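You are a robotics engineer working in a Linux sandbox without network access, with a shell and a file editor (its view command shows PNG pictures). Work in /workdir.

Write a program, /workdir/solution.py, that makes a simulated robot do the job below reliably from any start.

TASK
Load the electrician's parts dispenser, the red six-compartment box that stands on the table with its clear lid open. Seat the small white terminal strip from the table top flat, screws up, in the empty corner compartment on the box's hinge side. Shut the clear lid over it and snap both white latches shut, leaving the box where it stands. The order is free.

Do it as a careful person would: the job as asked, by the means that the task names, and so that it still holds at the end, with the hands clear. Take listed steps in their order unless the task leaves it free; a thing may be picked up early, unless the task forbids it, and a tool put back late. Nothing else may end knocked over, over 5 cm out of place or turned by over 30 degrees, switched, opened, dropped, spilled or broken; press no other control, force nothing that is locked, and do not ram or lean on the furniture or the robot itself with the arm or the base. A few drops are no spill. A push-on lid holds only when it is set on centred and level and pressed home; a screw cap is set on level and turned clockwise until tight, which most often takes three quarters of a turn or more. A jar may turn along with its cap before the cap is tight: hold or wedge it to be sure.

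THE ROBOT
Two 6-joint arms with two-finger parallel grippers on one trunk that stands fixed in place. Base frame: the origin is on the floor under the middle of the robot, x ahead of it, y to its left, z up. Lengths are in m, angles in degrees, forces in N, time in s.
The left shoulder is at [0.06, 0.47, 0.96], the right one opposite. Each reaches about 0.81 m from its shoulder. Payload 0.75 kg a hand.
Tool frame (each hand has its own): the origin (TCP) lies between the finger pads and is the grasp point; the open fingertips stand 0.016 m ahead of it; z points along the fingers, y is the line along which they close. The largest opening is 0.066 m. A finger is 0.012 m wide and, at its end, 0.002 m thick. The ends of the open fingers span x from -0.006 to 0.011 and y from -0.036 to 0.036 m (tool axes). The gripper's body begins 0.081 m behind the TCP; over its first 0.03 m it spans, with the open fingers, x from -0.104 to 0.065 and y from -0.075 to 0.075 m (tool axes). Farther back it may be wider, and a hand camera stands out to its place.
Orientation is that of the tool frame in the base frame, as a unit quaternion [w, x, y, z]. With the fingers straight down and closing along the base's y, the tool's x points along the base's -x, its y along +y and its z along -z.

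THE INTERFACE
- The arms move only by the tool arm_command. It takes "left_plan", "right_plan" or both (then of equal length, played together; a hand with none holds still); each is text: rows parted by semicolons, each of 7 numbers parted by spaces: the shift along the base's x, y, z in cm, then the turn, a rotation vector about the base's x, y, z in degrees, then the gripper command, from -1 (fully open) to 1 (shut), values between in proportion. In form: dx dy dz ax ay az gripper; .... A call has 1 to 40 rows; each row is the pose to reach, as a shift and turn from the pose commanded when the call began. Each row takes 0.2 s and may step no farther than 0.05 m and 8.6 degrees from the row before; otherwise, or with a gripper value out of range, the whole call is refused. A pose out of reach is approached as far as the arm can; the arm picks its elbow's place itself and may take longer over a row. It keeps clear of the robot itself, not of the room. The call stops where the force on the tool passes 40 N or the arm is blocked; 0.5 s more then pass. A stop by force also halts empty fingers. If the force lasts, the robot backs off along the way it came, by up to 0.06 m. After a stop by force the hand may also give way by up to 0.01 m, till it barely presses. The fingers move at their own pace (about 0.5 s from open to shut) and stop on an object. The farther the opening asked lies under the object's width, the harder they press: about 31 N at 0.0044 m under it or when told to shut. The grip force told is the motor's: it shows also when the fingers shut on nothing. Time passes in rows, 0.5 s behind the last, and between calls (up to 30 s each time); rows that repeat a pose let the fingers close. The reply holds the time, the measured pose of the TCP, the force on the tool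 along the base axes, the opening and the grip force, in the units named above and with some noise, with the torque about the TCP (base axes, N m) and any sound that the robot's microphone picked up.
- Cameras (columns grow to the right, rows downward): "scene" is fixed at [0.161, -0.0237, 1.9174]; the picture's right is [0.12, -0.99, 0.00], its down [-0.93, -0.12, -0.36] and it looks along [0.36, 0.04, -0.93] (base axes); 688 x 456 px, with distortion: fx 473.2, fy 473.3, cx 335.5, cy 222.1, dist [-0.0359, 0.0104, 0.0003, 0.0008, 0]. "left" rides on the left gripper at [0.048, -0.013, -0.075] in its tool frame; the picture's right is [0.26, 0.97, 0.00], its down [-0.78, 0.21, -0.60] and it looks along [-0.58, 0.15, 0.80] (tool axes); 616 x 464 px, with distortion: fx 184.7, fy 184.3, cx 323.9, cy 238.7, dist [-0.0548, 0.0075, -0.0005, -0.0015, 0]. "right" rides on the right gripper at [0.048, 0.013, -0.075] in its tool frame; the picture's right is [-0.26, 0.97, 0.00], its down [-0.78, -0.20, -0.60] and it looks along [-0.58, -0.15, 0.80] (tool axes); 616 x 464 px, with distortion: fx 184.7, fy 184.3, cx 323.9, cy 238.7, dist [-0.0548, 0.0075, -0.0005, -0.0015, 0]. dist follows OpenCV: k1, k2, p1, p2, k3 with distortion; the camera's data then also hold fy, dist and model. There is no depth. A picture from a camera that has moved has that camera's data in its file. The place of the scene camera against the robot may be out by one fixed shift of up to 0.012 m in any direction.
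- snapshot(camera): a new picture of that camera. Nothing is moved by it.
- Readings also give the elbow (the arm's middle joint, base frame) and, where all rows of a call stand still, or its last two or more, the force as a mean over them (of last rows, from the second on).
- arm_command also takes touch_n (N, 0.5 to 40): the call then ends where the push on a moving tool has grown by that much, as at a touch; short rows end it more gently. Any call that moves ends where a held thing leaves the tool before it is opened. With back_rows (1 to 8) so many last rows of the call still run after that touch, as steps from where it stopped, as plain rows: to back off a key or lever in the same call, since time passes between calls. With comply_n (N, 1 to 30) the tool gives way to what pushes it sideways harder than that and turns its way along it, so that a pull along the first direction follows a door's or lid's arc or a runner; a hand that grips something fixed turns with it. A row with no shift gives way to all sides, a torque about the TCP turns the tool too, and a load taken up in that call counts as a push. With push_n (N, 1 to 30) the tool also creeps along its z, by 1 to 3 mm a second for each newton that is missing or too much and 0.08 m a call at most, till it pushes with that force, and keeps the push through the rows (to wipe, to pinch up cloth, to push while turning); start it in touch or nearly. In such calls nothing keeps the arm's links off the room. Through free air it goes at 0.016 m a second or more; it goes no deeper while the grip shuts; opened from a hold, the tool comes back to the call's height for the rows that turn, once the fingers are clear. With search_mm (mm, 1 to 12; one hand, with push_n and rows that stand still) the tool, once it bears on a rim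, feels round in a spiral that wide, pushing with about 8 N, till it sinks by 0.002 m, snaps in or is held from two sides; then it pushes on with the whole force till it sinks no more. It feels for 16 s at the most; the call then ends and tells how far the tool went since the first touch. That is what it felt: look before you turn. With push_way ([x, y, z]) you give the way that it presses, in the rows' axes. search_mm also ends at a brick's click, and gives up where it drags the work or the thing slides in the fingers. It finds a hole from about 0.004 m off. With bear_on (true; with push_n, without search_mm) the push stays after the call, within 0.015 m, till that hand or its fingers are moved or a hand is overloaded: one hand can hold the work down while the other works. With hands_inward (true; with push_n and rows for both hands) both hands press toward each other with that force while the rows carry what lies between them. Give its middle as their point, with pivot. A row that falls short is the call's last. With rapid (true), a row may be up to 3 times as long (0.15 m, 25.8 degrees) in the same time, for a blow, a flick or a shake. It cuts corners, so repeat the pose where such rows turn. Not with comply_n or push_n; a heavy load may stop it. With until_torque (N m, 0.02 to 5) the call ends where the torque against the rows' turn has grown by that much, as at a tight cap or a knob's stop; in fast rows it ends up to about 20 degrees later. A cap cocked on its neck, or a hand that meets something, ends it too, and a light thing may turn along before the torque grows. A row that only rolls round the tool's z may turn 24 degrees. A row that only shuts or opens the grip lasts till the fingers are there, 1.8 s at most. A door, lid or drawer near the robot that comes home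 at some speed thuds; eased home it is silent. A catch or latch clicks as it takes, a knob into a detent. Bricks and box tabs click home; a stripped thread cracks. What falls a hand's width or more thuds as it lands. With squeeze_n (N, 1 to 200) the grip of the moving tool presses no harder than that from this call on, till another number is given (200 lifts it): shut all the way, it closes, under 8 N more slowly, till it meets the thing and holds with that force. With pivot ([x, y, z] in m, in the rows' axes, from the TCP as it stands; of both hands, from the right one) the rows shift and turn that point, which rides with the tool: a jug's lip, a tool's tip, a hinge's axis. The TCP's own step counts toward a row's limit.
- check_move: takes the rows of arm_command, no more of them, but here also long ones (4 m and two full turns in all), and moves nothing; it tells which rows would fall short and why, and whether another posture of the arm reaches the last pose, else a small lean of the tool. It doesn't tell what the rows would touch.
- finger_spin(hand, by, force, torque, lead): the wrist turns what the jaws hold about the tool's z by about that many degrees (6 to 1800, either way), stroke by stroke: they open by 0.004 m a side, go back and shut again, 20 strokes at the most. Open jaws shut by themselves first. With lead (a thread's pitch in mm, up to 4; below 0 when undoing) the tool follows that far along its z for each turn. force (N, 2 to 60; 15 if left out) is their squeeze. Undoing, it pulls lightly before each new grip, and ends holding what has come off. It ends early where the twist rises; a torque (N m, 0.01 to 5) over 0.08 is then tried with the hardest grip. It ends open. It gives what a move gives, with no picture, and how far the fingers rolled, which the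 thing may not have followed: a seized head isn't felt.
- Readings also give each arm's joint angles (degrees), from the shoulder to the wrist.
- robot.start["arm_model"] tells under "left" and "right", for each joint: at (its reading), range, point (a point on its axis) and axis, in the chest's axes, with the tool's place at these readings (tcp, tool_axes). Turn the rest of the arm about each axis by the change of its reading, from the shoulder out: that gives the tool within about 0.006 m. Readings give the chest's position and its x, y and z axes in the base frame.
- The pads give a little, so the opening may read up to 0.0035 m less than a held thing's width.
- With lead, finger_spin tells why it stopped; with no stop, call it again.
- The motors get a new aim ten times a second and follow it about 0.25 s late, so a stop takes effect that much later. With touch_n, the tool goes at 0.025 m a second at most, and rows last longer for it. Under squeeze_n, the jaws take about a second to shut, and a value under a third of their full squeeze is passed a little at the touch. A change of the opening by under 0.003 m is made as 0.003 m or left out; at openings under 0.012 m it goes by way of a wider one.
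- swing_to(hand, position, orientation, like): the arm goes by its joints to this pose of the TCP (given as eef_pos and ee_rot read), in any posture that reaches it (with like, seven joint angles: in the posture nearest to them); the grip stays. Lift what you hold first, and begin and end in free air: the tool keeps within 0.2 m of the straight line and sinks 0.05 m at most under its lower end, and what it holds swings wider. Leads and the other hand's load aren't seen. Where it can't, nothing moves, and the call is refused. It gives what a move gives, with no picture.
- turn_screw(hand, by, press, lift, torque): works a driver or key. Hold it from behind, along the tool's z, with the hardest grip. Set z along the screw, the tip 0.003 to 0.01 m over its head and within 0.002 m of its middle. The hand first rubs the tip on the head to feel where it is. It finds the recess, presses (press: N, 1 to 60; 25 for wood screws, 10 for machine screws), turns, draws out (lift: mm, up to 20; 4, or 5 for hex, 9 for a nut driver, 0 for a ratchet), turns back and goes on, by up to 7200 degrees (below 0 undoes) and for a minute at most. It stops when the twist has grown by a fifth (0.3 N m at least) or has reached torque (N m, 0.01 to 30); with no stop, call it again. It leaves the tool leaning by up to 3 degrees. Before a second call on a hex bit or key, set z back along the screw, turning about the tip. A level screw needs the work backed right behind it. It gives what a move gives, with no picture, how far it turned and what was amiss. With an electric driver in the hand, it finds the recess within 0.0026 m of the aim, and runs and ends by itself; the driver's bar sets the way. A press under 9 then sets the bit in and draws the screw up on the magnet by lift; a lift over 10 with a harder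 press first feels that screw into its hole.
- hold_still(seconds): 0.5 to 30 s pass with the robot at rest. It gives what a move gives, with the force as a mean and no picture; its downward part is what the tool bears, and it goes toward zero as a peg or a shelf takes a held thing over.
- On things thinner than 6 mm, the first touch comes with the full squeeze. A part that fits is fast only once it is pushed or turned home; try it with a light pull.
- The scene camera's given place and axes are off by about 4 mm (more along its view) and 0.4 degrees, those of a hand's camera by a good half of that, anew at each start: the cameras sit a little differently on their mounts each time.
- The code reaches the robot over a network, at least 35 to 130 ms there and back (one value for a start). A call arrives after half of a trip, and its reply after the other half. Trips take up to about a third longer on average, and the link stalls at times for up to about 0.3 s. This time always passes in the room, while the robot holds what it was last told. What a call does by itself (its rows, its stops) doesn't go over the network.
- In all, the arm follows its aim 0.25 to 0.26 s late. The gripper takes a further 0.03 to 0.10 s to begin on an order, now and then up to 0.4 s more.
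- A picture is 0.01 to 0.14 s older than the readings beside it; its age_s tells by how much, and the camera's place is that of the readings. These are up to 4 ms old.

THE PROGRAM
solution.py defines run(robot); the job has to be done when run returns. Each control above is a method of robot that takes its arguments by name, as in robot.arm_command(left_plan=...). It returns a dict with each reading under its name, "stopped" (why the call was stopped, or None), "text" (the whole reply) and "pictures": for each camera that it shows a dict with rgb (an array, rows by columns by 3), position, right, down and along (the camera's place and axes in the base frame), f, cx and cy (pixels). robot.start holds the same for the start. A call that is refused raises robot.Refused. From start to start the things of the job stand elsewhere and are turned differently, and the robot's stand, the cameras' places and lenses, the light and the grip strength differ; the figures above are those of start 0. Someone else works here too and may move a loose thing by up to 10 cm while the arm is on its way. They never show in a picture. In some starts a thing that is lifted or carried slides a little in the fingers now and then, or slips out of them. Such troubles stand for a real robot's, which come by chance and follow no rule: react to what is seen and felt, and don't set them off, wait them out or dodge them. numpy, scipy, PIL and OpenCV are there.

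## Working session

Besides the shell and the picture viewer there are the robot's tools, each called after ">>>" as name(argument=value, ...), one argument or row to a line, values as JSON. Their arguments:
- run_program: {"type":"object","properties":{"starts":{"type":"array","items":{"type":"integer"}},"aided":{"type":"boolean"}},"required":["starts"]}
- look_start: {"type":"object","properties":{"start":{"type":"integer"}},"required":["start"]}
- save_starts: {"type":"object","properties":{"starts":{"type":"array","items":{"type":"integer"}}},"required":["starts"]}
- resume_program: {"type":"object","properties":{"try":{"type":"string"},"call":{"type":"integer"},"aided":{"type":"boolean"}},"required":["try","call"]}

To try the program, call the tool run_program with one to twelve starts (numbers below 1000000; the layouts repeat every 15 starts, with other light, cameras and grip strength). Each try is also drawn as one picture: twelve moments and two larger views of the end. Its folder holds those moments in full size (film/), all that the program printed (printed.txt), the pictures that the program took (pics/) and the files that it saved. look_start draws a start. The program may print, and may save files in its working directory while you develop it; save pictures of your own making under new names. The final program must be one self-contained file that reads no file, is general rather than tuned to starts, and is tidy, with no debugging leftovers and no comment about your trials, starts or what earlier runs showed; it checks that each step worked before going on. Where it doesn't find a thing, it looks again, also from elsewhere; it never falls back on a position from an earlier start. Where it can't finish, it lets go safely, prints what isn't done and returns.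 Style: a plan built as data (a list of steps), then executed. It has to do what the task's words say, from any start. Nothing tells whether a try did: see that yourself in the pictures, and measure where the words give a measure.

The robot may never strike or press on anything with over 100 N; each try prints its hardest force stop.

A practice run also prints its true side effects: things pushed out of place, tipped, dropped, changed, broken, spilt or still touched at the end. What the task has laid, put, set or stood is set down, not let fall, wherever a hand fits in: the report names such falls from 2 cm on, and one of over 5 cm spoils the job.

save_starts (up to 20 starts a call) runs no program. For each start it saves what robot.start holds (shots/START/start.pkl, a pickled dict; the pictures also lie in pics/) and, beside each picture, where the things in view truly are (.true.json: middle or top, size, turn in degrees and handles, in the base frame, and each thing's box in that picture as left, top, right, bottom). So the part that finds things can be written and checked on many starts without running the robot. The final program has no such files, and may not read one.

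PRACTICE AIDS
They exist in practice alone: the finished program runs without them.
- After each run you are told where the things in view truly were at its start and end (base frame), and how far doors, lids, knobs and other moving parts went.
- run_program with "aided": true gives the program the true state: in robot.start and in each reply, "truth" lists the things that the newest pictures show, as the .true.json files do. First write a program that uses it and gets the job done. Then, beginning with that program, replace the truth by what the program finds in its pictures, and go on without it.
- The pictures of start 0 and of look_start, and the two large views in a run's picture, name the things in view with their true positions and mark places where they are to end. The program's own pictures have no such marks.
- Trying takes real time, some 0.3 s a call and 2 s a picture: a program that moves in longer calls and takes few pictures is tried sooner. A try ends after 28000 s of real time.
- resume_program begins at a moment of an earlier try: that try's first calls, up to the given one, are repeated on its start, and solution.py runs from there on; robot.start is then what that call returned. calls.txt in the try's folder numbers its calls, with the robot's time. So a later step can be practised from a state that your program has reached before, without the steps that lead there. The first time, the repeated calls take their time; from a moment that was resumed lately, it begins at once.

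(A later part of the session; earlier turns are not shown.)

```bash
cd /workdir; cat src/p5_job.py
```

```text
# ---------------------------------------------------------------- the job

class Job:
    """The robot, and what is known of the things so far."""

    def __init__(self, robot):
        self.robot = robot
        self.left, self.right = Arm(robot, 'left'), Arm(robot, 'right')
        self.box = self.surveyed_box = self.cell = self.strip = None
        self.seatings = self.grasp = self.azimuth = None
        self.holder = self.hold = None
        self.way_back = []
        self.seated = self.lid_shut = False
        self.latched = {-1: False, 1: False}

    def overviews(self):
        """Pictures of the table from above: the scene camera's, then some from the raised hands."""
        self.left.park()
        self.right.park()
        yield View(self.robot.snapshot(camera='scene')['pictures']['scene'])
        for arm in (self.right, self.left):
            for base in (35, 55):
                arm.travel(arm.place(np.array([base, *LOOKOUT])))
                yield arm.look()
            arm.park()

    def glance(self, arm):
        """Take a picture and, if it shows the box well enough, note where that is."""
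        view = arm.look()
        self.box = track_box(view, self.box) or self.box
        return view

    def see_box(self, arm):
        before, view = self.box, self.glance(arm)
        if self.box is before:
            raise Trouble('the box is not where it was')
        return view

    def see_strip(self, arm, reach):
        """Whether the strip shows near where it was; if so, note its place."""
        yaws = range(0, 180, 5) if reach > .02 else (-5, 0, 5)
        strip = track_strip(self.glance(arm), self.strip, reach, yaws)
        self.strip = strip or self.strip
        return strip is not None

    def feel_strip(self, width):
        if not width - .005 < self.holder.width < width + .003:
            raise Trouble('the strip is not in the fingers')

    def see_hold(self, view):
        """Check that the left hand still has the strip much as it took it."""
        self.feel_strip(STRIP_WIDTH)
        strip = track_strip(view, self.left.pose @ self.hold, .01, (0,))
        if strip is None:
            raise Trouble('the strip has moved in the fingers')
        self.hold = self.left.pose.inverse() @ strip

    def see_seated(self, view):
        """Whether the strip lies flat, screws up, on the floor of its cell."""
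        expected = self.box @ Pose(self.cell + (FLOOR + STRIP_HEIGHT) * UP, about('z', -45))
        for strip in filter(None, (track_strip(view, expected, .015, dark=dark) for dark in (False, True))):
            offset, slope = (strip.p - expected.p) @ self.box.R, angle_between(strip.R[:, 2], self.box.R[:, 2])
            if abs(offset[2]) < .006 and norm(offset) < .025 and slope < 9:
                return True
        return False


# ---------------------------------------------------------------- steps: looking around

def check_cameras(job):
    job.left.calibrate()
    job.right.calibrate()


def find_box(job):
    for view in job.overviews():
        box = search_box(view)
        if box and view.shows(view.project(box @ BOX_EDGES[0])).all() and not lid_is_shut(view, box):
            break
    else:
        raise Trouble('the box was not found')
    job.box = box
    if job.cell is None:
        side = min((-1, 1), key=lambda side: contents(view, box, side))
        job.cell = np.array([CELL_X, side * CELL_Y - .0015, 0])


def survey_corner(job):
    arm, point = job.left, job.box @ job.cell
    job.right.park()
    arm.travel(tool_at(point + .03 * UP, leaning(heading(point - arm.shoulder) - 8, 38)).backed(.06))
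    job.see_box(arm)
    arm.follow([tool_at(job.box @ job.cell + .02 * UP, arm.pose.R).backed(.035)], .03)
    job.seated = job.see_seated(job.see_box(arm))
    job.surveyed_box, job.seatings = job.box, seatings(arm, job.box, job.cell)
    arm.follow([arm.pose.backed(.04)])
    if not job.seatings:
        raise Trouble('the empty corner is out of reach')


def find_strip(job):
    for view in job.overviews():
        for height in (0, -.02, .02):
            job.strip = search_strip(view, Pose(job.box.p + (STRIP_LEVEL + height) * UP), .42)
            if job.strip:
                return
    raise Trouble('the strip was not found')


# ---------------------------------------------------------------- steps: handling the strip

def hover(job, grasp):
    """Bring the open hand over the strip and see where it lies now."""
    (job.right if grasp.arm is job.left else job.left).park()
    for back, opening in ((HOVER, FULL_OPENING), (.07, grasp.opening)):
        grasp.arm.go((job.strip @ grasp.tool).backed(back), opening)
        if job.see_strip(grasp.arm, .05):
            return
    raise Trouble('the strip is not where it was')


def take(job, grasp):
    """Come down on the strip, looking as the hand nears, and close on it."""
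    arm = grasp.arm
    for back in (.05, .025, 0):
        if grasp.margin(job.box, job.strip) < -.002:
            raise Trouble('the strip cannot be taken this way')
        expected = job.strip
        arm.follow([(expected @ grasp.tool).backed(back)], grasp.opening, step=.012)
        if not job.see_strip(arm, .015) or norm((job.strip.p - expected.p)[:2]) > .005 + .12 * back:
            raise Trouble('the strip has moved')
    job.holder, job.way_back = arm, [arm.pose]
    arm.grip(0)
    job.hold = arm.pose.inverse() @ job.strip
    job.feel_strip(grasp.width)


def release(job, play):
    arm = job.holder
    with suppress(Stopped):
        arm.follow([arm.pose], free=False)
    job.holder = None
    arm.grip(min(arm.width + play, FULL_OPENING))


def set_down(job, pose):
    """Lower the holding hand till the strip rests on the table, at about this tool pose, and let go."""
    arm = job.holder
    arm.lower((pose.shifted(height * UP) for height in np.arange(.012, -.035, -.004)), .007)
    job.strip = arm.pose @ job.hold
    release(job, .022)
    arm.withdraw(arm.pose.backed(HOVER))


def strip_is_ready(job):
    """Whether the left hand can take the strip to the box as it lies; if so it now hovers there."""
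    for needed in (.004, .002):
        merit, job.grasp, job.azimuth = seating_grasp(job.left, job.box, job.strip, job.seatings)
        if merit < needed:
            return False
        hover(job, job.grasp)
    return job.grasp.margin(job.box, job.strip) > 0


def shift_strip(job):
    """Move the strip, with either hand, to a place beside the box that suits the left hand."""
    places = list(staging_places(job.left, job.surveyed_box, job.seatings))
    grasps = [Grasp(arm, side, tilt) for arm in (job.right, job.left)
              for side in (0, 180, 90, 270) for tilt in range(-35, 46, 5)]
    grasp, _ = staging_move(grasps, job.box, job.strip, places)
    hover(job, grasp)
    alike = [other for other in grasps if (other.arm, other.side) == (grasp.arm, grasp.side)]
    try:
        grasp, way = staging_move(alike, job.box, job.strip, places)
    except Trouble:
        grasp, way = staging_move(grasps, job.box, job.strip, places)
    hover(job, grasp)
    take(job, grasp)
    grasp.arm.follow([job.strip.shifted(way[1].p - way[0].p) @ grasp.tool, way[2] @ grasp.tool])
    job.feel_strip(grasp.width)
    set_down(job, way[-1] @ grasp.tool)
    job.see_strip(grasp.arm, .03)
    job.strip = Pose(job.strip.p, about('z', heading(job.strip.R[:, 0])))


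def lay_strip_ready(job):
    for _ in range(3):
        if strip_is_ready(job):
            return
        shift_strip(job)
    raise Trouble('the strip lies awkwardly for the left hand')


def pick_strip(job):
    take(job, job.grasp)


def entry_pose(job):
    """The left tool's pose that holds the strip just over its cell."""
    poses = cell_entry(job.left, job.box, job.cell, job.hold @ STRIP_MIDDLE, job.azimuth)
    if poses is None:
        raise Trouble('the empty corner is out of reach')
    return poses[1]


def carry_strip(job):
    arm, job.box = job.left, job.surveyed_box
    for pose in carrying_way(arm.pose, entry_pose(job)):
        arm.follow([pose])
        job.way_back.append(pose)
        job.see_hold(arm.look())


def descent(job, heights):
    """Tool poses that take the strip straight down its cell with the elbow as it is."""
    arm = job.left
    for height in heights:
        yield over_cell(arm, job.box, job.cell + height * UP, job.hold @ STRIP_MIDDLE,
                        job.azimuth, max(arm.slack(arm.pose), .003)) or arm.pose


def lower_into_cell(job):
    """Lower the strip into its cell as far as the fingers fit; whether it went in."""
    arm = job.left
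    for back in (.012, 0):
        arm.follow([entry_pose(job).backed(back)], step=.008)
        job.see_hold(job.see_box(arm))
    job.way_back[4:] = [arm.pose]
    for heights, lag in ((np.arange(.006, -.008, -.004), .012), (np.arange(-.011, -.04, -.004), .009)):
        arm.lower(descent(job, heights), lag)
        job.see_hold(job.glance(arm))
        if (job.box.inverse() @ arm.pose @ job.hold @ STRIP_MIDDLE)[2] > max(heights[-1] + .008, -.012):
            arm.withdraw(job.way_back[4])
            return False
    return True


def seat_strip(job):
    arm = job.left
    job.see_box(arm)
    arm.follow([entry_pose(job).backed(.03)], step=.01)
    job.see_hold(job.see_box(arm))
    if not any(lower_into_cell(job) for _ in range(3)):
        raise Trouble('the strip did not go down into the corner')
    release(job, .008)
    arm.withdraw(arm.pose.backed(.07))
    job.seated = job.see_seated(job.see_box(arm))
    if not job.seated:
        raise Trouble('the strip does not lie flat in the corner')


def put_back(job):
    """Lay the strip where it was taken from, on an arc that flattens it if it dangles."""
    arm, way = job.holder, job.way_back
    ahead = unit(np.cross(UP, way[0].R[:, 1]))
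    ahead *= np.sign(ahead @ way[0].R[:, 2])
    while len(way) > 2:
        arm.withdraw(way[-1])
        way.pop()
    if len(way) > 1:
        arm.follow([way[0].shifted(.056 * ((np.cos(angle) - 1) * ahead + np.sin(angle) * UP))
                    for angle in np.radians(np.arange(75, 14, -15))], step=.008, free=False)
        way.pop()
    set_down(job, way[0])


# ---------------------------------------------------------------- steps: the lid and the latches

# Stages of pinching a latch shut: the tool's lean, the fingers' gap, the opening asked, the press on the lid.
# The lean falls as the grip builds up, so that the outer finger also lifts the latch's tab.
PINCH = [(25, .066, .066, 4), (25, .058, .058, 6), (22, .054, .054, 6), (20, .05, .05, 8), (19, .046, .046, 11),
         (18, .043, .043, 14), (15, .042, .04, 16), (12, .042, .037, 17), (9, .042, .034, 18), (6, .042, .031, 19),
         (3, .042, .031, 19), (0, .042, .031, 19)]


def lid_pose(box, angle, lift=0., y=.085):
    """The tool pose with the fingers on either side of the lid's left edge, the lid at this angle."""
    lid = box @ Pose(HINGE, about('y', angle))
    along = box.R @ leaning(-68, 68)[:, 2]
    across = unit(np.cross(along, np.cross(along, lid.R[:, 2])))
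    return tool_at(lid @ [-.115, y, lift], np.c_[np.cross(across, along), across, along])


def latch_pose(box, side, lean=25, gap=FULL_OPENING):
    """The tool pose with one fingertip on the shut lid and the other ahead of a latch's plate."""
    R = box.R @ about('y', -lean) @ about('x', -27) @ leaning(-90, 0)
    return tool_at(box @ [-.044, side * LATCH_Y, .003], R, TIP_CORNER - [0, gap / 2, 0])


def look_over_box(job):
    """See the box from above its front, from one place after another, and whether its lid is shut."""
    arm = job.left
    for side, lean, back in ((-1, 25, .07), (-1, 12, .12), (1, 25, .12), (1, 12, .17)):
        arm.go(latch_pose(job.box, side, lean).backed(back), FULL_OPENING)
        view = arm.look()
        box = track_box(view, job.box) or back > .1 and search_box(view)
        if box:
            job.box, job.lid_shut = box, lid_is_shut(view, box)
            return
    raise Trouble('the box was not found')


def shut_lid(job):
    """Take the lid's edge loosely between the fingers, lead it down and slide out from under it."""
    arm = job.left
    arm.grip(.044)
    arm.travel(lid_pose(job.box, 92).backed(.07))
    for back in (.06, .035):
        job.see_box(arm)
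        arm.follow([lid_pose(job.box, 92).backed(back)])
    job.glance(arm)
    arm.follow([lid_pose(job.box, 92)], step=.01)
    arm.follow([lid_pose(job.box, angle) for angle in (88, 84, 80)], .024, step=.01, free=False)
    job.glance(arm)
    for start, end in ((75, 55), (50, 35), (30, 6)):
        arm.follow([lid_pose(job.box, angle, .0135) for angle in np.linspace(start, end, 6)], step=.01, free=False)
        job.glance(arm)
    arm.follow([lid_pose(job.box, 0, .016, y) for y in (.096, .125)], step=.003, free=False)
    arm.follow([arm.pose.shifted(job.box.R @ [-.03, .02, .08])])
    look_over_box(job)
    if not job.lid_shut:
        raise Trouble('the lid is still open')


def pinch_latch(job, side):
    """Press on the lid and draw the latch toward that finger; whether it clicked."""
    arm = job.left
    arm.heard = ''
    with suppress(Stopped):
        for lean, gap, opening, press in PINCH:
            arm.follow([latch_pose(job.box, side, lean, gap)], opening, press=press, rest=1, free=False)
            if 'click' in arm.heard:
                break
    with suppress(Stopped):
        arm.grip(arm.width + .002)
        arm.follow([arm.pose], rest=1, free=False)
    arm.follow([arm.pose.backed(.006)], .05, step=.003, free=False)
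    return 'click' in arm.heard


def snap_latch(job, side):
    arm = job.left
    arm.go(latch_pose(job.box, side).backed(.06), FULL_OPENING)
    job.see_box(arm)
    for back in (.03, .008):
        arm.follow([latch_pose(job.box, side).backed(back)], step=.01)
        job.glance(arm)
    arm.follow([latch_pose(job.box, side)], step=.004, free=False)
    clicked = pinch_latch(job, side)
    arm.withdraw(arm.pose.backed(.045))
    view = job.glance(arm)
    job.latched[side] = clicked and latch_is_over(view, job.box, side)
    if not job.latched[side]:
        raise Trouble('the latch has not taken')


def clear_hands(job):
    """Put down what is held, and take both hands away."""
    if job.holder and job.holder.width > .008:
        put_back(job)
    if job.holder:
        release(job, .018)
    for arm in (job.left, job.right):
        arm.park(.07)


# ---------------------------------------------------------------- the plan

Step = namedtuple('Step', 'goal action done again_from')
TRIES = 5


def seated(job):
    return job.seated


def never(job):
    return False


PLAN = [
    Step('check the hand cameras', check_cameras, never, 'check the hand cameras'),
    Step('find the box', find_box, seated, 'find the box'),
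    Step('look into the empty corner', survey_corner, seated, 'find the box'),
    Step('find the strip', find_strip, seated, 'find the box'),
    Step('lay the strip ready', lay_strip_ready, seated, 'find the box'),
    Step('pick up the strip', pick_strip, seated, 'find the box'),
    Step('carry the strip', carry_strip, seated, 'find the box'),
    Step('seat the strip', seat_strip, seated, 'find the box'),
    Step('look over the box', look_over_box, never, 'look over the box'),
    Step('shut the lid', shut_lid, lambda job: job.lid_shut, 'look over the box'),
    Step('snap the right latch', lambda job: snap_latch(job, -1), lambda job: job.latched[-1], 'look over the box'),
    Step('snap the left latch', lambda job: snap_latch(job, 1), lambda job: job.latched[1], 'look over the box'),
    Step('take the hands away', clear_hands, never, 'take the hands away'),
]


def attempt(job, goal, action):
    """Whether an action went well."""
    try:
        action(job)
    except (Trouble, job.robot.Refused) as trouble:
        print(f'Could not {goal}: {trouble}.')
        return False
    return True


def run(robot):
    job, goals = Job(robot), [step.goal for step in PLAN]
    index, failures = 0, dict.fromkeys(goals, 0)
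    while index < len(PLAN):
        step = PLAN[index]
        if step.done(job) or attempt(job, step.goal, step.action):
            index += 1
            continue
        failures[step.goal] += 1
        clear = any(attempt(job, 'let go and back off', clear_hands) for _ in range(4))
        if not clear or failures[step.goal] == TRIES:
            print('Not done:', ', '.join(left.goal for left in PLAN[index:] if not left.done(job)) + '.')
            return
        index = goals.index(step.again_from)
    print('Done: the strip is seated, the lid is shut and both latches have clicked.')
```

```bash
cd /workdir; cat src/p2_vision.py
```

```text
# ---------------------------------------------------------------- pictures

Fit = namedtuple('Fit', 'pose agreeing missing')


class View:
    """A picture, balanced for brightness and colour cast, with its camera."""

    def __init__(self, picture):
        rgb = np.asarray(picture['rgb'], np.float32)
        light = rgb.mean(2)
        grey = (np.ptp(rgb, axis=2) < .4 * light) & (light > np.percentile(light, 55))
        self.rgb = rgb * (165 / np.median(rgb[grey], axis=0))
        self.red, self.green, self.blue = (self.rgb[..., k].copy() for k in range(3))
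        self.size = np.array(light.shape[::-1])
        axes = np.array([picture['right'], picture['down'], picture['along']], float).T
        left, _, right = np.linalg.svd(axes)
        self.camera = Pose(picture['position'], left @ right)
        self.focal = np.array([picture['f'], picture.get('fy', picture['f'])], float)
        self.centre = np.array([picture['cx'], picture['cy']], float)
        self.distortion = np.array(picture.get('dist', np.zeros(5)), float)

    def project(self, points):
        local = self.camera.inverse() @ points
        x, y = (np.clip(local[..., k] / np.maximum(local[..., 2], 1e-3), -3, 3) for k in (0, 1))
        k1, k2, p1, p2, k3 = self.distortion
        r = x * x + y * y
        scale = 1 + r * (k1 + r * (k2 + r * k3))
        return self.centre + self.focal * np.stack(
            [x * scale + 2 * p1 * x * y + p2 * (r + 2 * x * x),
             y * scale + 2 * p2 * x * y + p1 * (r + 2 * y * y)], -1)

    def rays(self, pixels):
        ideal = (np.asarray(pixels, float).reshape(-1, 1, 2) - self.centre) / self.focal
        flat = cv2.undistortPoints(ideal, np.eye(3), self.distortion).reshape(-1, 2)
        return np.c_[flat, np.ones(len(flat))] @ self.camera.R.T

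    def shows(self, pixels):
        return ((pixels > 4) & (pixels < self.size - 5)).all(-1)

    def at(self, image, points):
        return sample(image, self.project(points))

    def on_finger(self, pixels):
        red = sample(self.red, pixels)
        return (red < 90) & (red - sample(self.green, pixels) < 12)

    def normals(self, points, along, outward):
        """Pixels of edge points, and the edges' outward normals in the picture."""
        pixels = self.project(points)
        normals = (self.project(points + along * 1e-3) - pixels) @ [[0, -1], [1, 0]]
        normals /= np.linalg.norm(normals, axis=1, keepdims=True) + 1e-9
        side = ((self.project(points + outward * 1e-3) - pixels) * normals).sum(1)
        return pixels, normals * np.sign(side)[:, None]


def sample(image, pixels):
    return map_coordinates(image, [pixels[..., 1], pixels[..., 0]], order=1, mode='nearest')


def peak_offsets(profiles, index):
    """Where each profile's peak lies between its samples."""
    rows, index = np.arange(len(index)), np.clip(index, 1, profiles.shape[1] - 2)
    a, b, c = (profiles[rows, index + k] for k in (-1, 0, 1))
    return index + np.clip((a - c) / (2 * (a - 2 * b + c) - 1e-9), -1, 1)


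def solve_pose(pose, residuals, noise, prior, spread):
    """One robust Gauss-Newton step toward small residuals, held near a prior pose."""
    steps = np.repeat([1e-4, .05], 3)
    start = residuals(pose)
    slopes = np.stack([(residuals(pose.nudged(e * steps)) - start) / (e @ steps) for e in np.eye(6)], 1)
    pull, offset, change = np.diag(np.asarray(spread, float) ** -2), prior.change_to(pose), np.zeros(6)
    for _ in range(6):
        weights = 1 / (noise ** 2 + (start + slopes @ change) ** 2) / 4
        change = -np.linalg.solve(slopes.T @ (slopes * weights[:, None]) + pull,
                                  slopes.T @ (weights * start) + pull @ offset)
    return pose.nudged(change)


# ---------------------------------------------------------------- the hand camera's mount

def finger_outline():
    """Points on the outline of the open fingers, the edges' directions and ways out of the finger."""
    edges, half = [], FULL_OPENING / 2
    for s in (-1, 1):
        edges += [([x, s * half, TIP[2]], [1, 0, 0], [0, 0, 1]) for x in np.linspace(0, .005, 6)]
        for start, along, outward in (([-.0022, s * half, TIP[2]], [-.366, s * .102, -1], [-1, 0, 0]),
                                      ([.007, s * (half + .0042), TIP[2]], [.21, s * .4, -1], [1, 0, 0])):
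            edges += [(start + d * np.array(along), along, outward) for d in np.linspace(.003, .022, 10)]
    return (np.array(column, float) for column in zip(*edges))


def measure_mount(view, tool):
    """How far the camera sits from its given place (tool frame), told by the open fingers; or None."""
    points, along, _ = finger_outline()
    inside = np.c_[np.full(len(points), TIP[0]), np.sign(points[:, 1]) * .034, np.full(len(points), .004)]
    points, light = tool @ points, view.rgb.mean(2)
    pixels, normals = view.normals(points, along @ tool.R.T, points - tool @ inside)
    across, deep = np.arange(-.008, .0081, .001), np.arange(-.014, .0141, .002)
    shifts = np.array(list(itertools.product(across, across, deep))) @ view.camera.R.T
    trials = view.project(points - shifts[:, None])
    contrast = sample(light, trials + 2.5 * normals) - sample(light, trials - 2.5 * normals)
    shift = shifts[np.clip(contrast, -20, 60).sum(1).argmax()]
    for reach in (3, 2, 2):
        pixels, span = view.project(points - shift), np.arange(-reach - 1.5, reach + 1.51, .25)
        profiles = sample(light, pixels[:, None] + normals[:, None] * span[:, None])
        rises = gaussian_filter(profiles[:, 8:] - profiles[:, :-8], (0, 2))
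        found = pixels + normals * (span[4] + .25 * peak_offsets(rises, rises.argmax(1)))[:, None]
        clear = rises.max(1) > 8
        if clear.sum() < 35:
            return None
        fit = least_squares(lambda mm: ((view.project(points - mm / 1e3) - found) * normals).sum(1)[clear],
                            shift * 1e3, loss='cauchy', f_scale=.4)
        shift = fit.x / 1e3
    return shift @ tool.R if (abs(fit.fun) < .5).sum() >= 42 else None


# ---------------------------------------------------------------- finding the box

RIM, FOOT, INNER = range(3)


def box_edges():
    """Points on the box's edges, with their outward normals and kinds."""
    edges = []

    def add(start, end, normal, kind):
        count = int(norm(np.subtract(end, start)) / .003) + 1
        edges.extend((point, normal, kind) for point in np.linspace(start, end, count))

    x, y = BOX_X - .007, BOX_Y - .007
    add([BOX_X, -.038, 0], [BOX_X, .038, 0], [1, 0, 0], RIM)
    add([-BOX_X, -y, 0], [-BOX_X, y, 0], [-1, 0, 0], RIM)
    for s in (-1, 1):
        add([BOX_X, s * .082, 0], [BOX_X, s * y, 0], [1, 0, 0], RIM)
        add([-x, s * BOX_Y, 0], [x, s * BOX_Y, 0], [0, s, 0], RIM)
        foot_x, foot_y = s * (BOX_X - .0008), s * (BOX_Y - .0008)
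        add([foot_x, -y, -BOX_HEIGHT], [foot_x, y, -BOX_HEIGHT], [s, 0, 0], FOOT)
        add([-x, foot_y, -BOX_HEIGHT], [x, foot_y, -BOX_HEIGHT], [0, s, 0], FOOT)
        for a, b in ((-y, -DIVIDER_Y - .005), (-DIVIDER_Y + .005, DIVIDER_Y - .005), (DIVIDER_Y + .005, y)):
            add([s * DIVIDER, a, -.0005], [s * DIVIDER, b, -.0005], [s, 0, 0], INNER)
            add([s * (BOX_X - WALL), a, 0], [s * (BOX_X - WALL), b, 0], [-s, 0, 0], INNER)
        for a, b in ((-x, -.005), (.005, x)):
            for line in (s * DIVIDER - DIVIDER_Y, s * DIVIDER + DIVIDER_Y):
                add([a, line, -.0005], [b, line, -.0005], [0, s, 0], INNER)
            add([a, s * (BOX_Y - WALL), 0], [b, s * (BOX_Y - WALL), 0], [0, -s, 0], INNER)
    return [np.array(column, float) for column in zip(*edges)]


BOX_EDGES = box_edges()


def visible_edges(view, box):
    """The edge points that stand out against something else as seen from this camera."""
    points, outward, kinds = BOX_EDGES
    sight = box.inverse() @ view.camera.p - points
    facing = (sight * outward).sum(1) / np.linalg.norm(sight, axis=1)
    pixels, normals = view.normals(box @ points, np.cross(UP, outward) @ box.R.T, outward @ box.R.T)
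    keep = np.where(kinds == FOOT, facing > .03, facing < 0) & view.shows(pixels)
    keep &= (box @ points - view.camera.p) @ view.camera.R[:, 2] > .02
    return points[keep], kinds[keep], pixels[keep], normals[keep]


def match_edges(view, kinds, pixels, normals, reach):
    """Seek, across each edge, the place where the red falls off."""
    span = np.arange(-reach - 2, reach + 2.01, .5)
    across = pixels[:, None] + normals[:, None] * span[:, None]
    red, green = sample(view.red, across), sample(view.green, across)
    excess = red - green
    redness = excess / (red + green + 10)
    inside, outside, fall = redness[:, 1:-7], redness[:, 8:], excess[:, 3:-5] - excess[:, 5:-3]
    outline = (outside < .55 * inside) & (outside < .2) & (green[:, 8:] > 45)
    merit = fall * (inside > .12) * np.where(kinds[:, None] == INNER, outside > .08, outline)
    best = (np.minimum(merit, 30 + .1 * merit) * (1 - .3 * abs(span[4:-4]) / reach)).argmax(1)
    found = pixels + normals * (span[4] + .5 * peak_offsets(fall, best))[:, None]
    return found, merit[np.arange(len(best)), best] > 5


def refine_box(view, guess, reaches):
    """The box pose that fits the picture's edges; how many edge points agree, and how many are missing."""
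    box = guess
    for reach in reaches:
        points, kinds, pixels, normals = visible_edges(view, box)
        found, good = match_edges(view, kinds, pixels, normals, reach)
        if good.sum() < 20:
            return Fit(guess, 0, len(good))

        def residuals(pose):
            return ((view.project(pose @ points[good]) - found[good]) * normals[good]).sum(1)

        box = solve_pose(box, residuals, .25 * reach, guess, [.03] * 3 + [6] * 3)
    agree = good & (abs(((view.project(box @ points) - found) * normals).sum(1)) < 1)
    return Fit(box, agree.sum(), (~agree & ~view.on_finger(pixels)).sum())


def best_box(fits, needed):
    """The pose of the best fit that has enough agreeing points and stands about level; or None."""
    fits = [fit for fit in fits
            if fit.agreeing >= max(needed, fit.missing) and angle_between(fit.pose.R[:, 2], UP) < 17]
    return max(fits, key=lambda fit: fit.agreeing - fit.missing / 2).pose if fits else None


def track_box(view, guess):
    """The box near where it is expected, or None."""
    _, _, pixels, normals = visible_edges(view, guess)
    if len(pixels) < 40:
        return None
    down, right = np.gradient(gaussian_filter(np.clip(view.red - view.green, 0, 110), 2))
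    shifts = np.array(list(itertools.product(np.arange(-60., 61, 3), repeat=2)))
    trials = pixels + shifts[:, None]
    scores = -(sample(right, trials) * normals[:, 0] + sample(down, trials) * normals[:, 1]).sum(1)
    guesses = [guess]
    for _ in range(4):
        shift = shifts[scores.argmax()]
        scores[np.linalg.norm(shifts - shift, axis=1) < 10] = -np.inf
        expected, seen = view.rays([pixels.mean(0), pixels.mean(0) + shift])
        swivel = turn(unit(np.cross(expected, seen) + 1e-12) * angle_between(expected, seen))
        guesses.append(Pose(view.camera.p, swivel) @ guess.shifted(-view.camera.p))
    fits = [refine_box(view, pose, (14, 10, 7, 5, 3, 3, 2, 2)) for pose in guesses]
    fits.append(refine_box(view, guess, (5, 3, 2, 2)))
    return best_box([fit for fit in fits if norm(fit.pose.p - guess.p) < .03 or fit.agreeing > 60 + fit.missing], 45)


def hinge_side_merit(view, box):
    """High where the red hinge lugs lie on the +x side and the white latches on the -x side."""
    ys = [s * LATCH_Y + d for s in (-1, 1) for d in (-.008, 0, .008)]
    lugs = view.at(view.red - view.green, box @ [[BOX_X + .004, y, 0] for y in ys]).mean()
    plates = max(view.at(view.blue, box @ [latch_point(y, angle, -.004) for y in ys]).mean()
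                 for angle in (0, 20, 45))
    return lugs + plates


def search_box(view):
    """The box anywhere in a picture taken from above, or None."""
    excess = view.red - view.green - np.maximum(view.green - view.blue, 0)
    mask = (gaussian_filter(excess, 1) > 6 + .07 * (view.red + view.green)).astype(np.uint8)
    mask = cv2.morphologyEx(mask, cv2.MORPH_CLOSE, np.ones((7, 7)))
    blobs = cv2.findContours(mask, cv2.RETR_EXTERNAL, cv2.CHAIN_APPROX_SIMPLE)[0]
    fits = []
    for blob in sorted(blobs, key=cv2.contourArea)[-4:]:
        rays = view.rays(cv2.convexHull(blob))
        if cv2.contourArea(blob) < 600 or rays[:, 2].max() > -.1:
            continue
        middle, sides, angle = cv2.minAreaRect((rays[:, :2] / -rays[:, 2:]).astype(np.float32))
        yaw = angle + (90 if sides[0] > sides[1] else 0)
        for length, flip in itertools.product((1, 1.05, 1.1), (0, 180)):
            drop = 2 * BOX_Y * length / max(sides)
            guess = Pose(view.camera.p + drop * np.r_[middle, -1], about('z', yaw + flip))
            fits.append(refine_box(view, guess, (9, 7, 5, 4, 3, 2, 2)))
    box = best_box(fits, 120)
    if box is None:
        return None
    box = max((box, box @ Pose(R=about('z', 180))), key=lambda pose: hinge_side_merit(view, pose))
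    tilted = [box @ Pose(R=turn([x, y, 0])) for x, y in ((0, 0), (8, 0), (-8, 0), (0, 12), (0, -12))]
    return best_box([refine_box(view, pose, (3, 2, 2, 2)) for pose in tilted], 120)


def latch_point(y, angle, inward):
    """A point on the top of a latch's plate, in the box frame."""
    return np.array([LATCH_X, y, LATCH_Z]) + about('y', -angle) @ [inward, 0, LATCH_LENGTH]


def contents(view, box, side):
    """How much of something other than red plastic shows in a corner on the hinge side."""
    span = np.linspace(-.024, .024, 25)
    floor = [[CELL_X + x, side * CELL_Y + y, FLOOR + .005] for x in span for y in span]
    return np.percentile(view.at(view.green - .4 * view.red, box @ floor), 98)


def lid_is_shut(view, box):
    """Whether the lid's haze covers the box, so that no deep red shows."""
    points = box @ list(itertools.product(np.linspace(-.06, .06, 25), np.linspace(-.09, .09, 37), [0]))
    return np.percentile(view.at(view.green / (view.red + 10), points[view.shows(view.project(points))]), 10) > .35


def latch_is_over(view, box, side):
    """Whether a latch's white plate covers the red rim."""
    points = [[[x, side * LATCH_Y + y, .009] for x in np.linspace(-.073, -.064, 10)] for y in (-.006, 0, .006)]
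    redness = view.at((view.red - view.green) / (view.red + view.green + 10), box @ points)
    return np.median(redness.max(1)) < .1


# ---------------------------------------------------------------- finding the strip

GRID = .0015


def spots(image):
    """What stands out at the scale of a screw, in a top view."""
    return cv2.GaussianBlur(image, (0, 0), .0016 / GRID) - cv2.GaussianBlur(image, (0, 0), .004 / GRID)


def screw_pattern():
    x, y = np.meshgrid(np.arange(-22, 23) * GRID, np.arange(-8, 9) * GRID)
    pattern = spots(sum(np.exp(-((x - a) / .0035) ** 2 - ((y - b) / .0042) ** 2) for a, b, _ in SCREWS))
    return (pattern / norm(pattern)).astype(np.float32)


def brass(view):
    """An image in which the screw heads stand out from near by, and red plastic does not."""
    red, green, blue = np.moveaxis(cv2.GaussianBlur(view.rgb, (0, 0), .8), 2, 0) + 25
    return np.log(np.minimum(red, green) / blue) * np.clip(3 - 1.3 * red / green, 0, 1)


def towers(view):
    """An image in which the white screw towers stand out from afar."""
    return np.log(view.red + view.green + 30) + np.clip(brass(view), 0, .4)


def match_strip(view, image, plane, reach, heights=(0,), yaws=range(0, 180, 5)):
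    """Scores and poses of the pattern of screws in an image, on or near a plane; the best first."""
    half, pattern, matches = int((reach + .035) / GRID), screw_pattern(), []
    span = np.arange(-half, half + 1) * GRID
    for height in heights:
        pixels = view.project(plane @ np.stack(np.meshgrid(span, span, [height]), -1)[:, :, 0])
        top = cv2.remap(image, pixels.astype(np.float32), None, cv2.INTER_LINEAR)
        top = (np.tanh(10 * spots(top)) * view.shows(pixels)).astype(np.float32)
        for yaw in yaws:
            turned = cv2.warpAffine(top, cv2.getRotationMatrix2D((half, half), yaw, 1), top.shape)
            energy = (cv2.blur(turned * turned, pattern.shape[::-1]) + .01) * pattern.size
            _, score, _, (i, j) = cv2.minMaxLoc(cv2.filter2D(turned, -1, pattern) / np.sqrt(energy))
            matches.append((score, plane @ Pose(R=about('z', yaw)) @ Pose([span[i], span[j], height])))
    return sorted(matches, key=lambda match: -match[0])


def search_strip(view, plane, reach):
    """The strip anywhere on a plane in a picture taken from above, or None."""
    image = towers(view)

    def merit(score, strip):
        on, before, after = (view.at(image, strip @ (SCREWS + [k * PITCH / 2, 0, 0])) for k in (0, -1, 1))
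        return score + np.clip(4 * (on - np.maximum(before, after)), -.2, .2).mean()

    best = max(match_strip(view, image, plane, reach), key=lambda match: merit(*match))
    return best[1] if merit(*best) > .7 else None


def standing_out(view, image, strip):
    """How far an image stands out at each screw against the ring around it."""
    around = np.array([about('z', angle)[:, 0] for angle in range(0, 360, 30)])
    near, far = (view.at(image, strip @ (SCREWS[:, None] + radius * around)).mean(1) for radius in (.001, .0045))
    return near - far


def refine_strip(view, image, guess):
    """The strip pose that fits the screw heads, and which of them agree with it."""
    strip, span = guess, np.arange(-.004, .0041, .0004)
    patch = np.array([[x, y, 0] for x in span for y in span if np.hypot(x, y) < .0041])
    for noise in (.8, .4, .2, .1, .1):
        points = strip @ (SCREWS[:, None] + patch)
        values = view.at(image, points)
        low, high = np.percentile(values, 20, axis=1), values.max(1)
        weights = np.maximum(values - (.6 * low + .4 * high)[:, None], 1e-6)
        found = view.project((points * weights[..., None]).sum(1) / weights.sum(1)[:, None])
        good = (high - low > max(.04, .15 * np.percentile(high - low, 70))) & view.shows(found)
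        if good.sum() < 6:
            return guess, good & False

        def residuals(pose):
            return (view.project(pose @ SCREWS[good]) - found[good]).ravel()

        strip = solve_pose(strip, residuals, noise, guess, [.02] * 3 + [6] * 3)
    return strip, good & (np.linalg.norm(view.project(strip @ SCREWS) - found, axis=1) < 1)


def track_strip(view, guess, reach, yaws=range(0, 180, 5), dark=False):
    """The strip, screws up, near where a hand camera expects it; or None."""
    heads, white = brass(view), towers(view)
    if dark:
        heads = white = heads + np.log(cv2.GaussianBlur(view.green, (0, 0), 1) + 20)

    def evidence(fit):
        contrasts = (standing_out(view, image, fit[0]) for image in (heads, white))
        return fit[1].sum() + sum(np.clip(c / max(.6 * np.median(c), .02), 0, 1).sum() for c in contrasts)

    def best(poses):
        return max((refine_strip(view, heads, pose) for pose in poses), key=evidence)

    heights = np.arange(-.024, .025, .008)
    rough = match_strip(view, white, guess, reach, heights, yaws)[:4]
    fine = match_strip(view, heads, rough[0][1], .005, heights, (-5, 0, 5))[:4]
    strip, _ = best([guess] + [pose for _, pose in rough + fine])
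    strip, agreeing = best(strip @ Pose([k * PITCH, 0, 0]) for k in (0, -1, 1, -2, 2))
    if agreeing.sum() < 8:
        return None
    return strip if strip.R[:, 0] @ guess.R[:, 0] > 0 else strip @ Pose(R=about('z', 180))
```

```bash
cd /workdir/dev; cat wrap.py; cat t36.py; cat rel.py; cat sum.py; cat tr.sh; cat pm.py
```

```text
# ======== development wrapper
import pickle, time, traceback, sys
np.set_printoptions(precision=4, suppress=True, linewidth=200)
LOG = []; TRUTH = {}; JOB = []
_TRACE = open('trace.txt', 'w'); _print = print
def _log(*a): _print(*a, file=_TRACE, flush=True)
def print(*a): _log('>>>>', *a); _print(*a)
def _where():
    return '>'.join([f.name for f in traceback.extract_stack() if f.filename == __file__ and f.name not in ('run', 'call', '_where', 'w', '<lambda>', '<genexpr>', 'play', '<module>', 'attempt')][-4:])
def _truth():
    T = TRUTH; out = ''
    try:
        l, r, lid = (T['wiring compartment box ' + n] for n in ('left latch', 'right latch', 'lid'))
        Y = unit(np.array(l['pivot']) - r['pivot']); m = (np.array(l['pivot']) + r['pivot']) / 2; d = np.array(lid['pivot']) - m
        X = unit(d - Y * (d @ Y)); R = np.c_[X, Y, np.cross(X, Y)] @ about('y', 7.9); B = Pose(m + R @ [.0695, 0, .018], R)
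        out += f" | box {B.p.round(3)} {turn_of(R).round(1)} ang {lid['now']},{l['now']},{r['now']}"
        s = T['terminal strip']; out += f" strip {np.array(s['centre'])} inbox {((B.inverse() @ s['centre']) * 1000).round()} y{s['yaw']} t{s['tilt']}"
    except KeyError: pass
    return out
class Proxy:
    def __init__(s, robot): s.r = robot; s.start = robot.start; s.n = 0; s.last = ''; s.note(robot.start)
    def note(s, rep):
        for x in rep.get('truth') or []: TRUTH[x['name']] = x
    def __getattr__(s, name):
        f = getattr(s.r, name)
        if not callable(f) or name == 'Refused': return f
        def call(**kw):
            rep = f(**kw); s.n += 1; s.note(rep); d = dict(rep); d['kw'] = kw; d['n'] = s.n
            if JOB: d['job'] = {k: (v.p, v.R) for k, v in vars(JOB[0]).items() if isinstance(v, Pose)}; d['mounts'] = {a.side: [a.mount] for a in (JOB[0].left, JOB[0].right)}
            LOG.append((_where(), d))
            if name != 'snapshot':
                h = kw.get('hand') or [k for k in kw if k.endswith('_plan')][0][:-5]; t = _truth()
                _log(s.n, _where(), h[0], rep['time_s'], np.array(rep[h + '_eef_pos']), 'w', rep[h + '_gripper_width'], rep[h + '_gripper_force'], 'Fz', rep[h + '_contact_force'][2], rep['stopped'] or '', rep.get('heard') or '', t if t != s.last else ''); s.last = t
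            return rep
        return call
def _p(x): return (x.p, x.R) if isinstance(x, Pose) else x if isinstance(x, (int, float, range)) or (isinstance(x, tuple) and isinstance(x[0], int)) else None
def _spy(name, show):
    f = globals()[name]
    def w(*a, **k):
        t = time.process_time(); r = f(*a, **k); LOG and LOG[-1][1].setdefault('calls', []).append((name, [_p(x) for x in a[1:]], _p(r))); _log('     ', name, str(show(r, *a)).replace('array', '').replace(' ', ''), '%.1fs' % (time.process_time() - t)); return r
    globals()[name] = w
def _d(a, b): return None if b is None else ((a.change_to(b) * [1e3, 1e3, 1e3, 1, 1, 1]).round(1))
_spy('track_box', lambda r, v, g: r and (_d(g, r), np.array(refine_box(v, r, (2,))[1:]), turn_of(r.R).round(1)))
_spy('track_strip', lambda r, v, g, *a: r and (_d(g, r), refine_strip(v, brass(v), r)[1].sum(), 'inbox', ((JOB[0].box.inverse() @ r @ STRIP_MIDDLE) * 1000).round(1)))
_spy('measure_mount', lambda r, *a: None if r is None else (r * 1000).round(1))
_spy('seatings', lambda r, *a: [(x[0], round(x[1], 1)) for x in r])
_spy('staging_move', lambda r, *a: (r[0].arm.side, r[0].side, r[0].tilt, r[1][-1].p, round(heading(r[1][-1].R[:, 0]))))
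_spy('contents', lambda r, *a: round(r, 1))
_follow = Arm.follow
def w(s, path, *a, **k):
    _follow(s, path, *a, **k); _log('         miss', _d(path[-1], s.pose), 'q', s.joints(s.pose).round())
Arm.follow = w
_init = Job.__init__
def w(s, robot): _init(s, robot); JOB.append(s)
Job.__init__ = w
_run = run
def run(robot):
    try: _run(Proxy(robot))
    except Exception: print(traceback.format_exc()[-700:])
    finally: pickle.dump(LOG, open('log.pkl', 'wb'))
from tv import *
import tv, multiprocessing as mp, collections
cell=np.array([CELL_X,-CELL_Y-.0015,0]); PL={}
def setup(k):
    if k not in PL:
        r=Fake(k); L,R=Arm(r,'left'),Arm(r,'right'); box,strip=layout(k); op=seatings(L,box,cell); PL[k]=L,R,box,strip,op,list(staging_places(L,box,op))
    return PL[k]
def sample_strip(i):
    rng=np.random.default_rng(i); k=i%15; L,R,box,strip,op,pl=setup(k)
    if rng.random()<.4:
        m,shift,yaw=max(pl,key=lambda p:p[0]+rng.normal(0,.002)); strip=Pose([*(box.p+shift)[:2],.895],about('z',yaw))
    while True:
        s=strip.shifted(rng.uniform(.03,.1)*about('z',rng.uniform(0,360))[:,0])
        pts=(s@[[x,y,0] for x in np.linspace(-.03,.03,7) for y in (-.009,.009)]-box.p)[:,:2]
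        gap=np.linalg.norm(np.maximum(abs(pts+[.003,0])-[.07,.1],0),axis=1).min()
        if gap>.01: return k,s,gap
def one(i):
    k,strip,gap=sample_strip(i); L,R,box,_,op,pl=setup(k); t=time.time()
    info=(k,((strip.p-box.p)[:2]*1e3).round().astype(int).tolist(),round(heading(strip.R[:,0]))%180,round(gap*1e3))
    if seating_grasp(L,box,strip,op)[0]>.004: return 'direct',info
    return plan(L,R,box,strip,pl),info
def plan(L,R,box,strip,pl):
    grasps = [Grasp(arm, side, tilt) for arm in (R,L) for side in (0, 180, 90, 270) for tilt in range(-35, 46, 5)]
    try: g,w=staging_move(grasps,box,strip,pl)
    except Trouble: return 'none(%d)'%sum(g.margin(box,strip)>.002 for g in grasps)
    return 'end' if g.side%180 else 'across'
if __name__=='__main__':
    R=mp.Pool(2).map(one,range(int(sys.argv[1])),chunksize=10)
    print(collections.Counter(r[0].split('(')[0] for r in R))
    for r in R:
        if r[0].startswith('none'): print(*r)
import re,glob,sys,numpy as np
num=lambda s:np.array([float(x) for x in s.split()])
for f in sorted(sum((glob.glob('/workdir/runs/%03d_start*/trace.txt'%int(a)) for a in sys.argv[1:]),[])):
    B=R=S=None; H=[]
    for l in open(f):
        if not l[0].isdigit(): continue
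        m=re.search(r'box \[([^\]]*)\] \[([^\]]*)\].*inbox \[([^\]]*)\] y(\S+) t(\d+)',l)
        if m: B,R,S=num(m[1]),num(m[2]),np.r_[num(m[3]),int(m[5])]
        H.append((l.split()[1],B,R,S,float(re.search(r' w (\S+)',l)[1])))
    for i,h in enumerate(H):
        if ('seat' in h[0] or 'let_go' in h[0]) and h[0].endswith('release>grip'):
            a=H[i-1]; z=[k for k in H[i+1:] if 'look_over' in k[0] or 'park' in k[0]][0]; first=[k for k in H[:i] if 'carry' in k[0]][-1]
            print(f.split('/')[3],'at',a[3].astype(int),'w',h[4],'pressed',((a[1]-first[1])*1e3).round().astype(int),(a[2]-first[2]).round(1),'opened',((h[1]-a[1])*1e3).round().astype(int),(h[2]-a[2]).round(1),'after',((z[1]-first[1])*1e3).round().astype(int),z[3].astype(int))
import sys,glob,re
# sum.py run : a short account of each try
for d in sorted(glob.glob(f'/workdir/runs/{int(sys.argv[1]):03d}_start*'),key=lambda s:int(s.split('start')[1])):
    L=open(d+'/trace.txt').read().split('\n'); box=[(l,re.search(r'box \[(.*?)\]',l)) for l in L if '| box' in l]
    P=[[float(x) for x in m.group(1).split()] for l,m in box]
    def at(key):
        i=[k for k,(l,m) in enumerate(box) if key in l]
        return P[i[0]-1] if i else P[-1]
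    df=lambda a,b:[round((y-x)*1e3) for x,y in zip(a[:2],b[:2])]
    ev=[l.split()[0]+':'+l.split()[1].split('>')[0]+':'+w for l in L for w in ('thud','click') if re.match(r'\d',l) and w in l]
    print(d.split('/')[-1],P and ('seat',df(P[0],at('shut_lid')),'lid',df(at('shut_lid'),at('snap_latch')),'latch',df(at('snap_latch'),P[-1]),re.sub(r' +',' ',box[-1][0].split('] ang')[-1])),*ev)
    for k,l in enumerate(L):
        if l.startswith('>>>>'): print('     ',[x for x in L[:k] if re.match(r'\d',x)][-1].split()[0],l[5:])
#!/bin/bash
# tr.sh run start from to : a part of a trace
sed -n "/^$3 /,/^$4 /p" /workdir/runs/$(printf %03d $1)_start$2/trace.txt | sed 's/  */ /g; s/\[ /[/g; s/ \]/]/g; s/ [0-9.]*s$//; s/ang 9[12][.0-9]*,45.[0-9],45.[0-9] //; s/strip \[[^]]*\] inbox/in/' | awk '/^ miss/{printf "%s", $0; next} {printf "\n%s", $0}' | cut -c1-${W:-260}; echo
from pics import *
import os
# pm.py run:start:n ... : pictures from several tries
ims=[]; S=float(os.environ.get('Z',1)); cache={}
for a in sys.argv[1:]:
    r,s,n=map(int,a.split(':'))
    if (r,s) not in cache: cache[r,s]={d['n']:(t,d) for t,d in logs(r,s)}
    L=cache[r,s]; t,d=L[n]; v=viewof(d); nx=L.get(n+1,L[n])[1]['job']; im=draw(v,np.zeros((0,3)),S=S)
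    if not os.environ.get('RAW'):
        if 'box' in nx: b=Pose(*nx['box']); draw(v,b@visible_edges(v,b)[0],im,S=S,r=3)
    if os.environ.get('CROP'):
        x0,y0,x1,y1=(int(int(k)*S) for k in os.environ['CROP'].split(',')); im=im[y0:y1,x0:x1].copy()
    cv2.putText(im,a,(5,18),0,.6,(0,0,255),2); ims.append(im)
savemont(ims,int(os.environ.get('C',2)))
```

```bash
cd /workdir/dev; python3 rel.py 24 27; grep -n "seat_strip\|lower_into" ../runs/027_start117/trace.txt | grep -E '^[0-9]+:[0-9]' | cut -c1-60 | head -40
```

```text
024_start100 at [ 35 -66 -18   8] w 0.0248 pressed [ 0  0 -1] [ 0.  -0.4  0. ] opened [2 3 0] [ 0.1  0.  -0.5] after [ 0  6 -1] [ 35 -71 -30   5]
024_start101 at [ 35 -69 -26   6] w 0.025 pressed [-4  0 -2] [ 2.3 -4.3  0.5] opened [4 0 1] [-2.3  3.9 -0.5] after [-1  2 -1] [ 34 -70 -30   6]
024_start102 at [ 36 -68 -23  11] w 0.0248 pressed [-1  1 -1] [-0.  -0.4  0.5] opened [0 0 0] [ 0.4 -0.2  0. ] after [0 2 0] [ 36 -68 -30   6]
024_start103 at [ 34 -71 -24   9] w 0.0217 pressed [-1  2 -1] [-0.  -0.4  0.5] opened [ 1 -1  0] [ 0.   0.  -0.5] after [-1  3 -1] [ 35 -72 -30   6]
024_start104 at [ 36 -68 -25   5] w 0.0209 pressed [ 0 -1 -1] [ 0.4 -1.   0.5] opened [1 3 0] [-0.5  0.2  0.9] after [0 3 0] [ 36 -69 -30   6]
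024_start105 at [ 33 -68 -17  10] w 0.0248 pressed [ 1 -2 -1] [ 1.4 -2.2  0. ] opened [ 0 -1  0] [-1.4  1.8 -0.5] after [ 2 -1  0] [ 34 -68 -30   6]
024_start106 at [ 38 -67 -24   8] w 0.0248 pressed [-1  1 -1] [-0.  -0.4  0.5] opened [2 2 0] [ 0.5 -0.2 -0.9] after [ 0  4 -1] [ 37 -69 -30   5]
024_start107 at [ 37 -71 -20   5] w 0.0219 pressed [-1  2 -1] [ 0.  -0.4  0. ] opened [0 1 0] [ 0.   0.  -0.5] after [-2  6  0] [ 36 -71 -30   6]
024_start13 at [ 35 -66 -24   6] w 0.0249 pressed [1 0 0] [0. 0. 0.] opened [ 2 -1 -1] [ 0.  -0.4  0.4] after [ 2 -1 -1] [ 36 -65 -30   6]
024_start14 at [ 36 -69 -25   7] w 0.021 pressed [-1  1 -1] [-0.  -0.8  0.5] opened [1 1 0] [0.  0.4 0. ] after [-3  3 -1] [ 36 -70 -30   6]
027_start111 at [ 35 -69 -28   3] w 0.0174 pressed [ 0  0 -1] [ 0.  -0.4  0. ] opened [1 1 0] [ 0.  -0.4  0. ] after [-1  4  0] [ 35 -70 -30   6]
027_start113 at [ 33 -70 -16   9] w 0.0249 pressed [-1  1 -1] [-0.  -0.4  0.5] opened [0 0 0] [0. 0. 0.] after [-1  1 -1] [ 35 -70 -30   6]
027_start114 at [ 35 -70 -25   5] w 0.0229 pressed [ 0  1 -1] [-0.  -0.8  0.5] opened [2 1 1] [-0.5  1.  -0.1] after [ 0  3 -1] [ 35 -70 -30   6]
027_start115 at [ 36 -68 -20   3] w 0.0246 pressed [-1  2 -1] [-0.  -0.4  0.5] opened [2 3 0] [0. 0. 0.] after [-1  8 -1] [ 35 -71 -30   6]
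027_start116 at [ 35 -69 -26   7] w 0.0225 pressed [-1 -1 -1] [ 1.4 -3.   0.5] opened [1 1 0] [-1.   2.4  0. ] after [ 0  2 -1] [ 36 -70 -30   6]
027_start117 at [ 35 -70 -23  10] w 0.0233 pressed [-1 -1 -1] [ 1.4 -2.2  0.5] opened [-7 -2  0] [-0.7  1.   4.6] after [-59  49 107] [ 35 -70 -31   6]
027_start118 at [ 33 -71 -24   6] w 0.0192 pressed [-1  2 -1] [-0.  -0.4  0.5] opened [0 1 0] [ 0.  -0.4  0. ] after [-3  5 -1] [ 35 -71 -30   6]
027_start120 at [ 34 -68 -20  10] w 0.0248 pressed [-2 -3 -2] [ 2.8 -5.3  0. ] opened [ 0 -1  0] [-1.   1.3  0. ] after [ 0 -2  0] [ 35 -67 -30   6]
027_start121 at [ 38 -68 -25   7] w 0.0234 pressed [ 0  0 -1] [ 0.  -0.8  0. ] opened [0 2 0] [ 0.4 -0.2  0.5] after [0 4 0] [ 38 -70 -30   6]
027_start122 at [ 35 -71 -21   3] w 0.0226 pressed [-1  2 -1] [-0.  -0.4  0.5] opened [2 0 0] [ 0.  0. -1.] after [ 0  5 -1] [ 35 -72 -30   6]
027_start123 at [ 36 -70 -25   3] w 0.0198 pressed [-1  3 -1] [ 0.  -0.4  0. ] opened [1 0 0] [0. 0. 0.] after [-4  5  0] [ 37 -70 -30   6]
101:61 seat_strip>follow l 91.5 [0.6187 0.1158 0.9753] w 0.0
105:63 seat_strip>lower_into_cell>follow l 93.5 [0.6279 0.10
109:65 seat_strip>lower_into_cell>follow l 95.2 [0.6332 0.10
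113:67 seat_strip>lower_into_cell>lower>follow l 96.8 [0.628
115:68 seat_strip>lower_into_cell>lower>follow l 97.7 [0.629
117:69 seat_strip>lower_into_cell>lower>follow l 98.5 [0.631
119:70 seat_strip>lower_into_cell>lower>follow l 99.3 [0.630
123:72 seat_strip>lower_into_cell>lower>follow l 101.0 [0.62
125:73 seat_strip>lower_into_cell>lower>follow l 101.7 [0.62
127:74 seat_strip>lower_into_cell>lower>follow l 102.5 [0.62
129:75 seat_strip>lower_into_cell>lower>follow l 103.2 [0.62
131:76 seat_strip>lower_into_cell>lower>follow l 104.0 [0.62
135:78 seat_strip>release>follow l 105.5 [0.6279 0.0997 0.91
137:79 seat_strip>release>grip l 107.0 [0.6279 0.0988 0.9138
138:80 seat_strip>withdraw>follow l 109.4 [0.6008 0.1261 0.9
```

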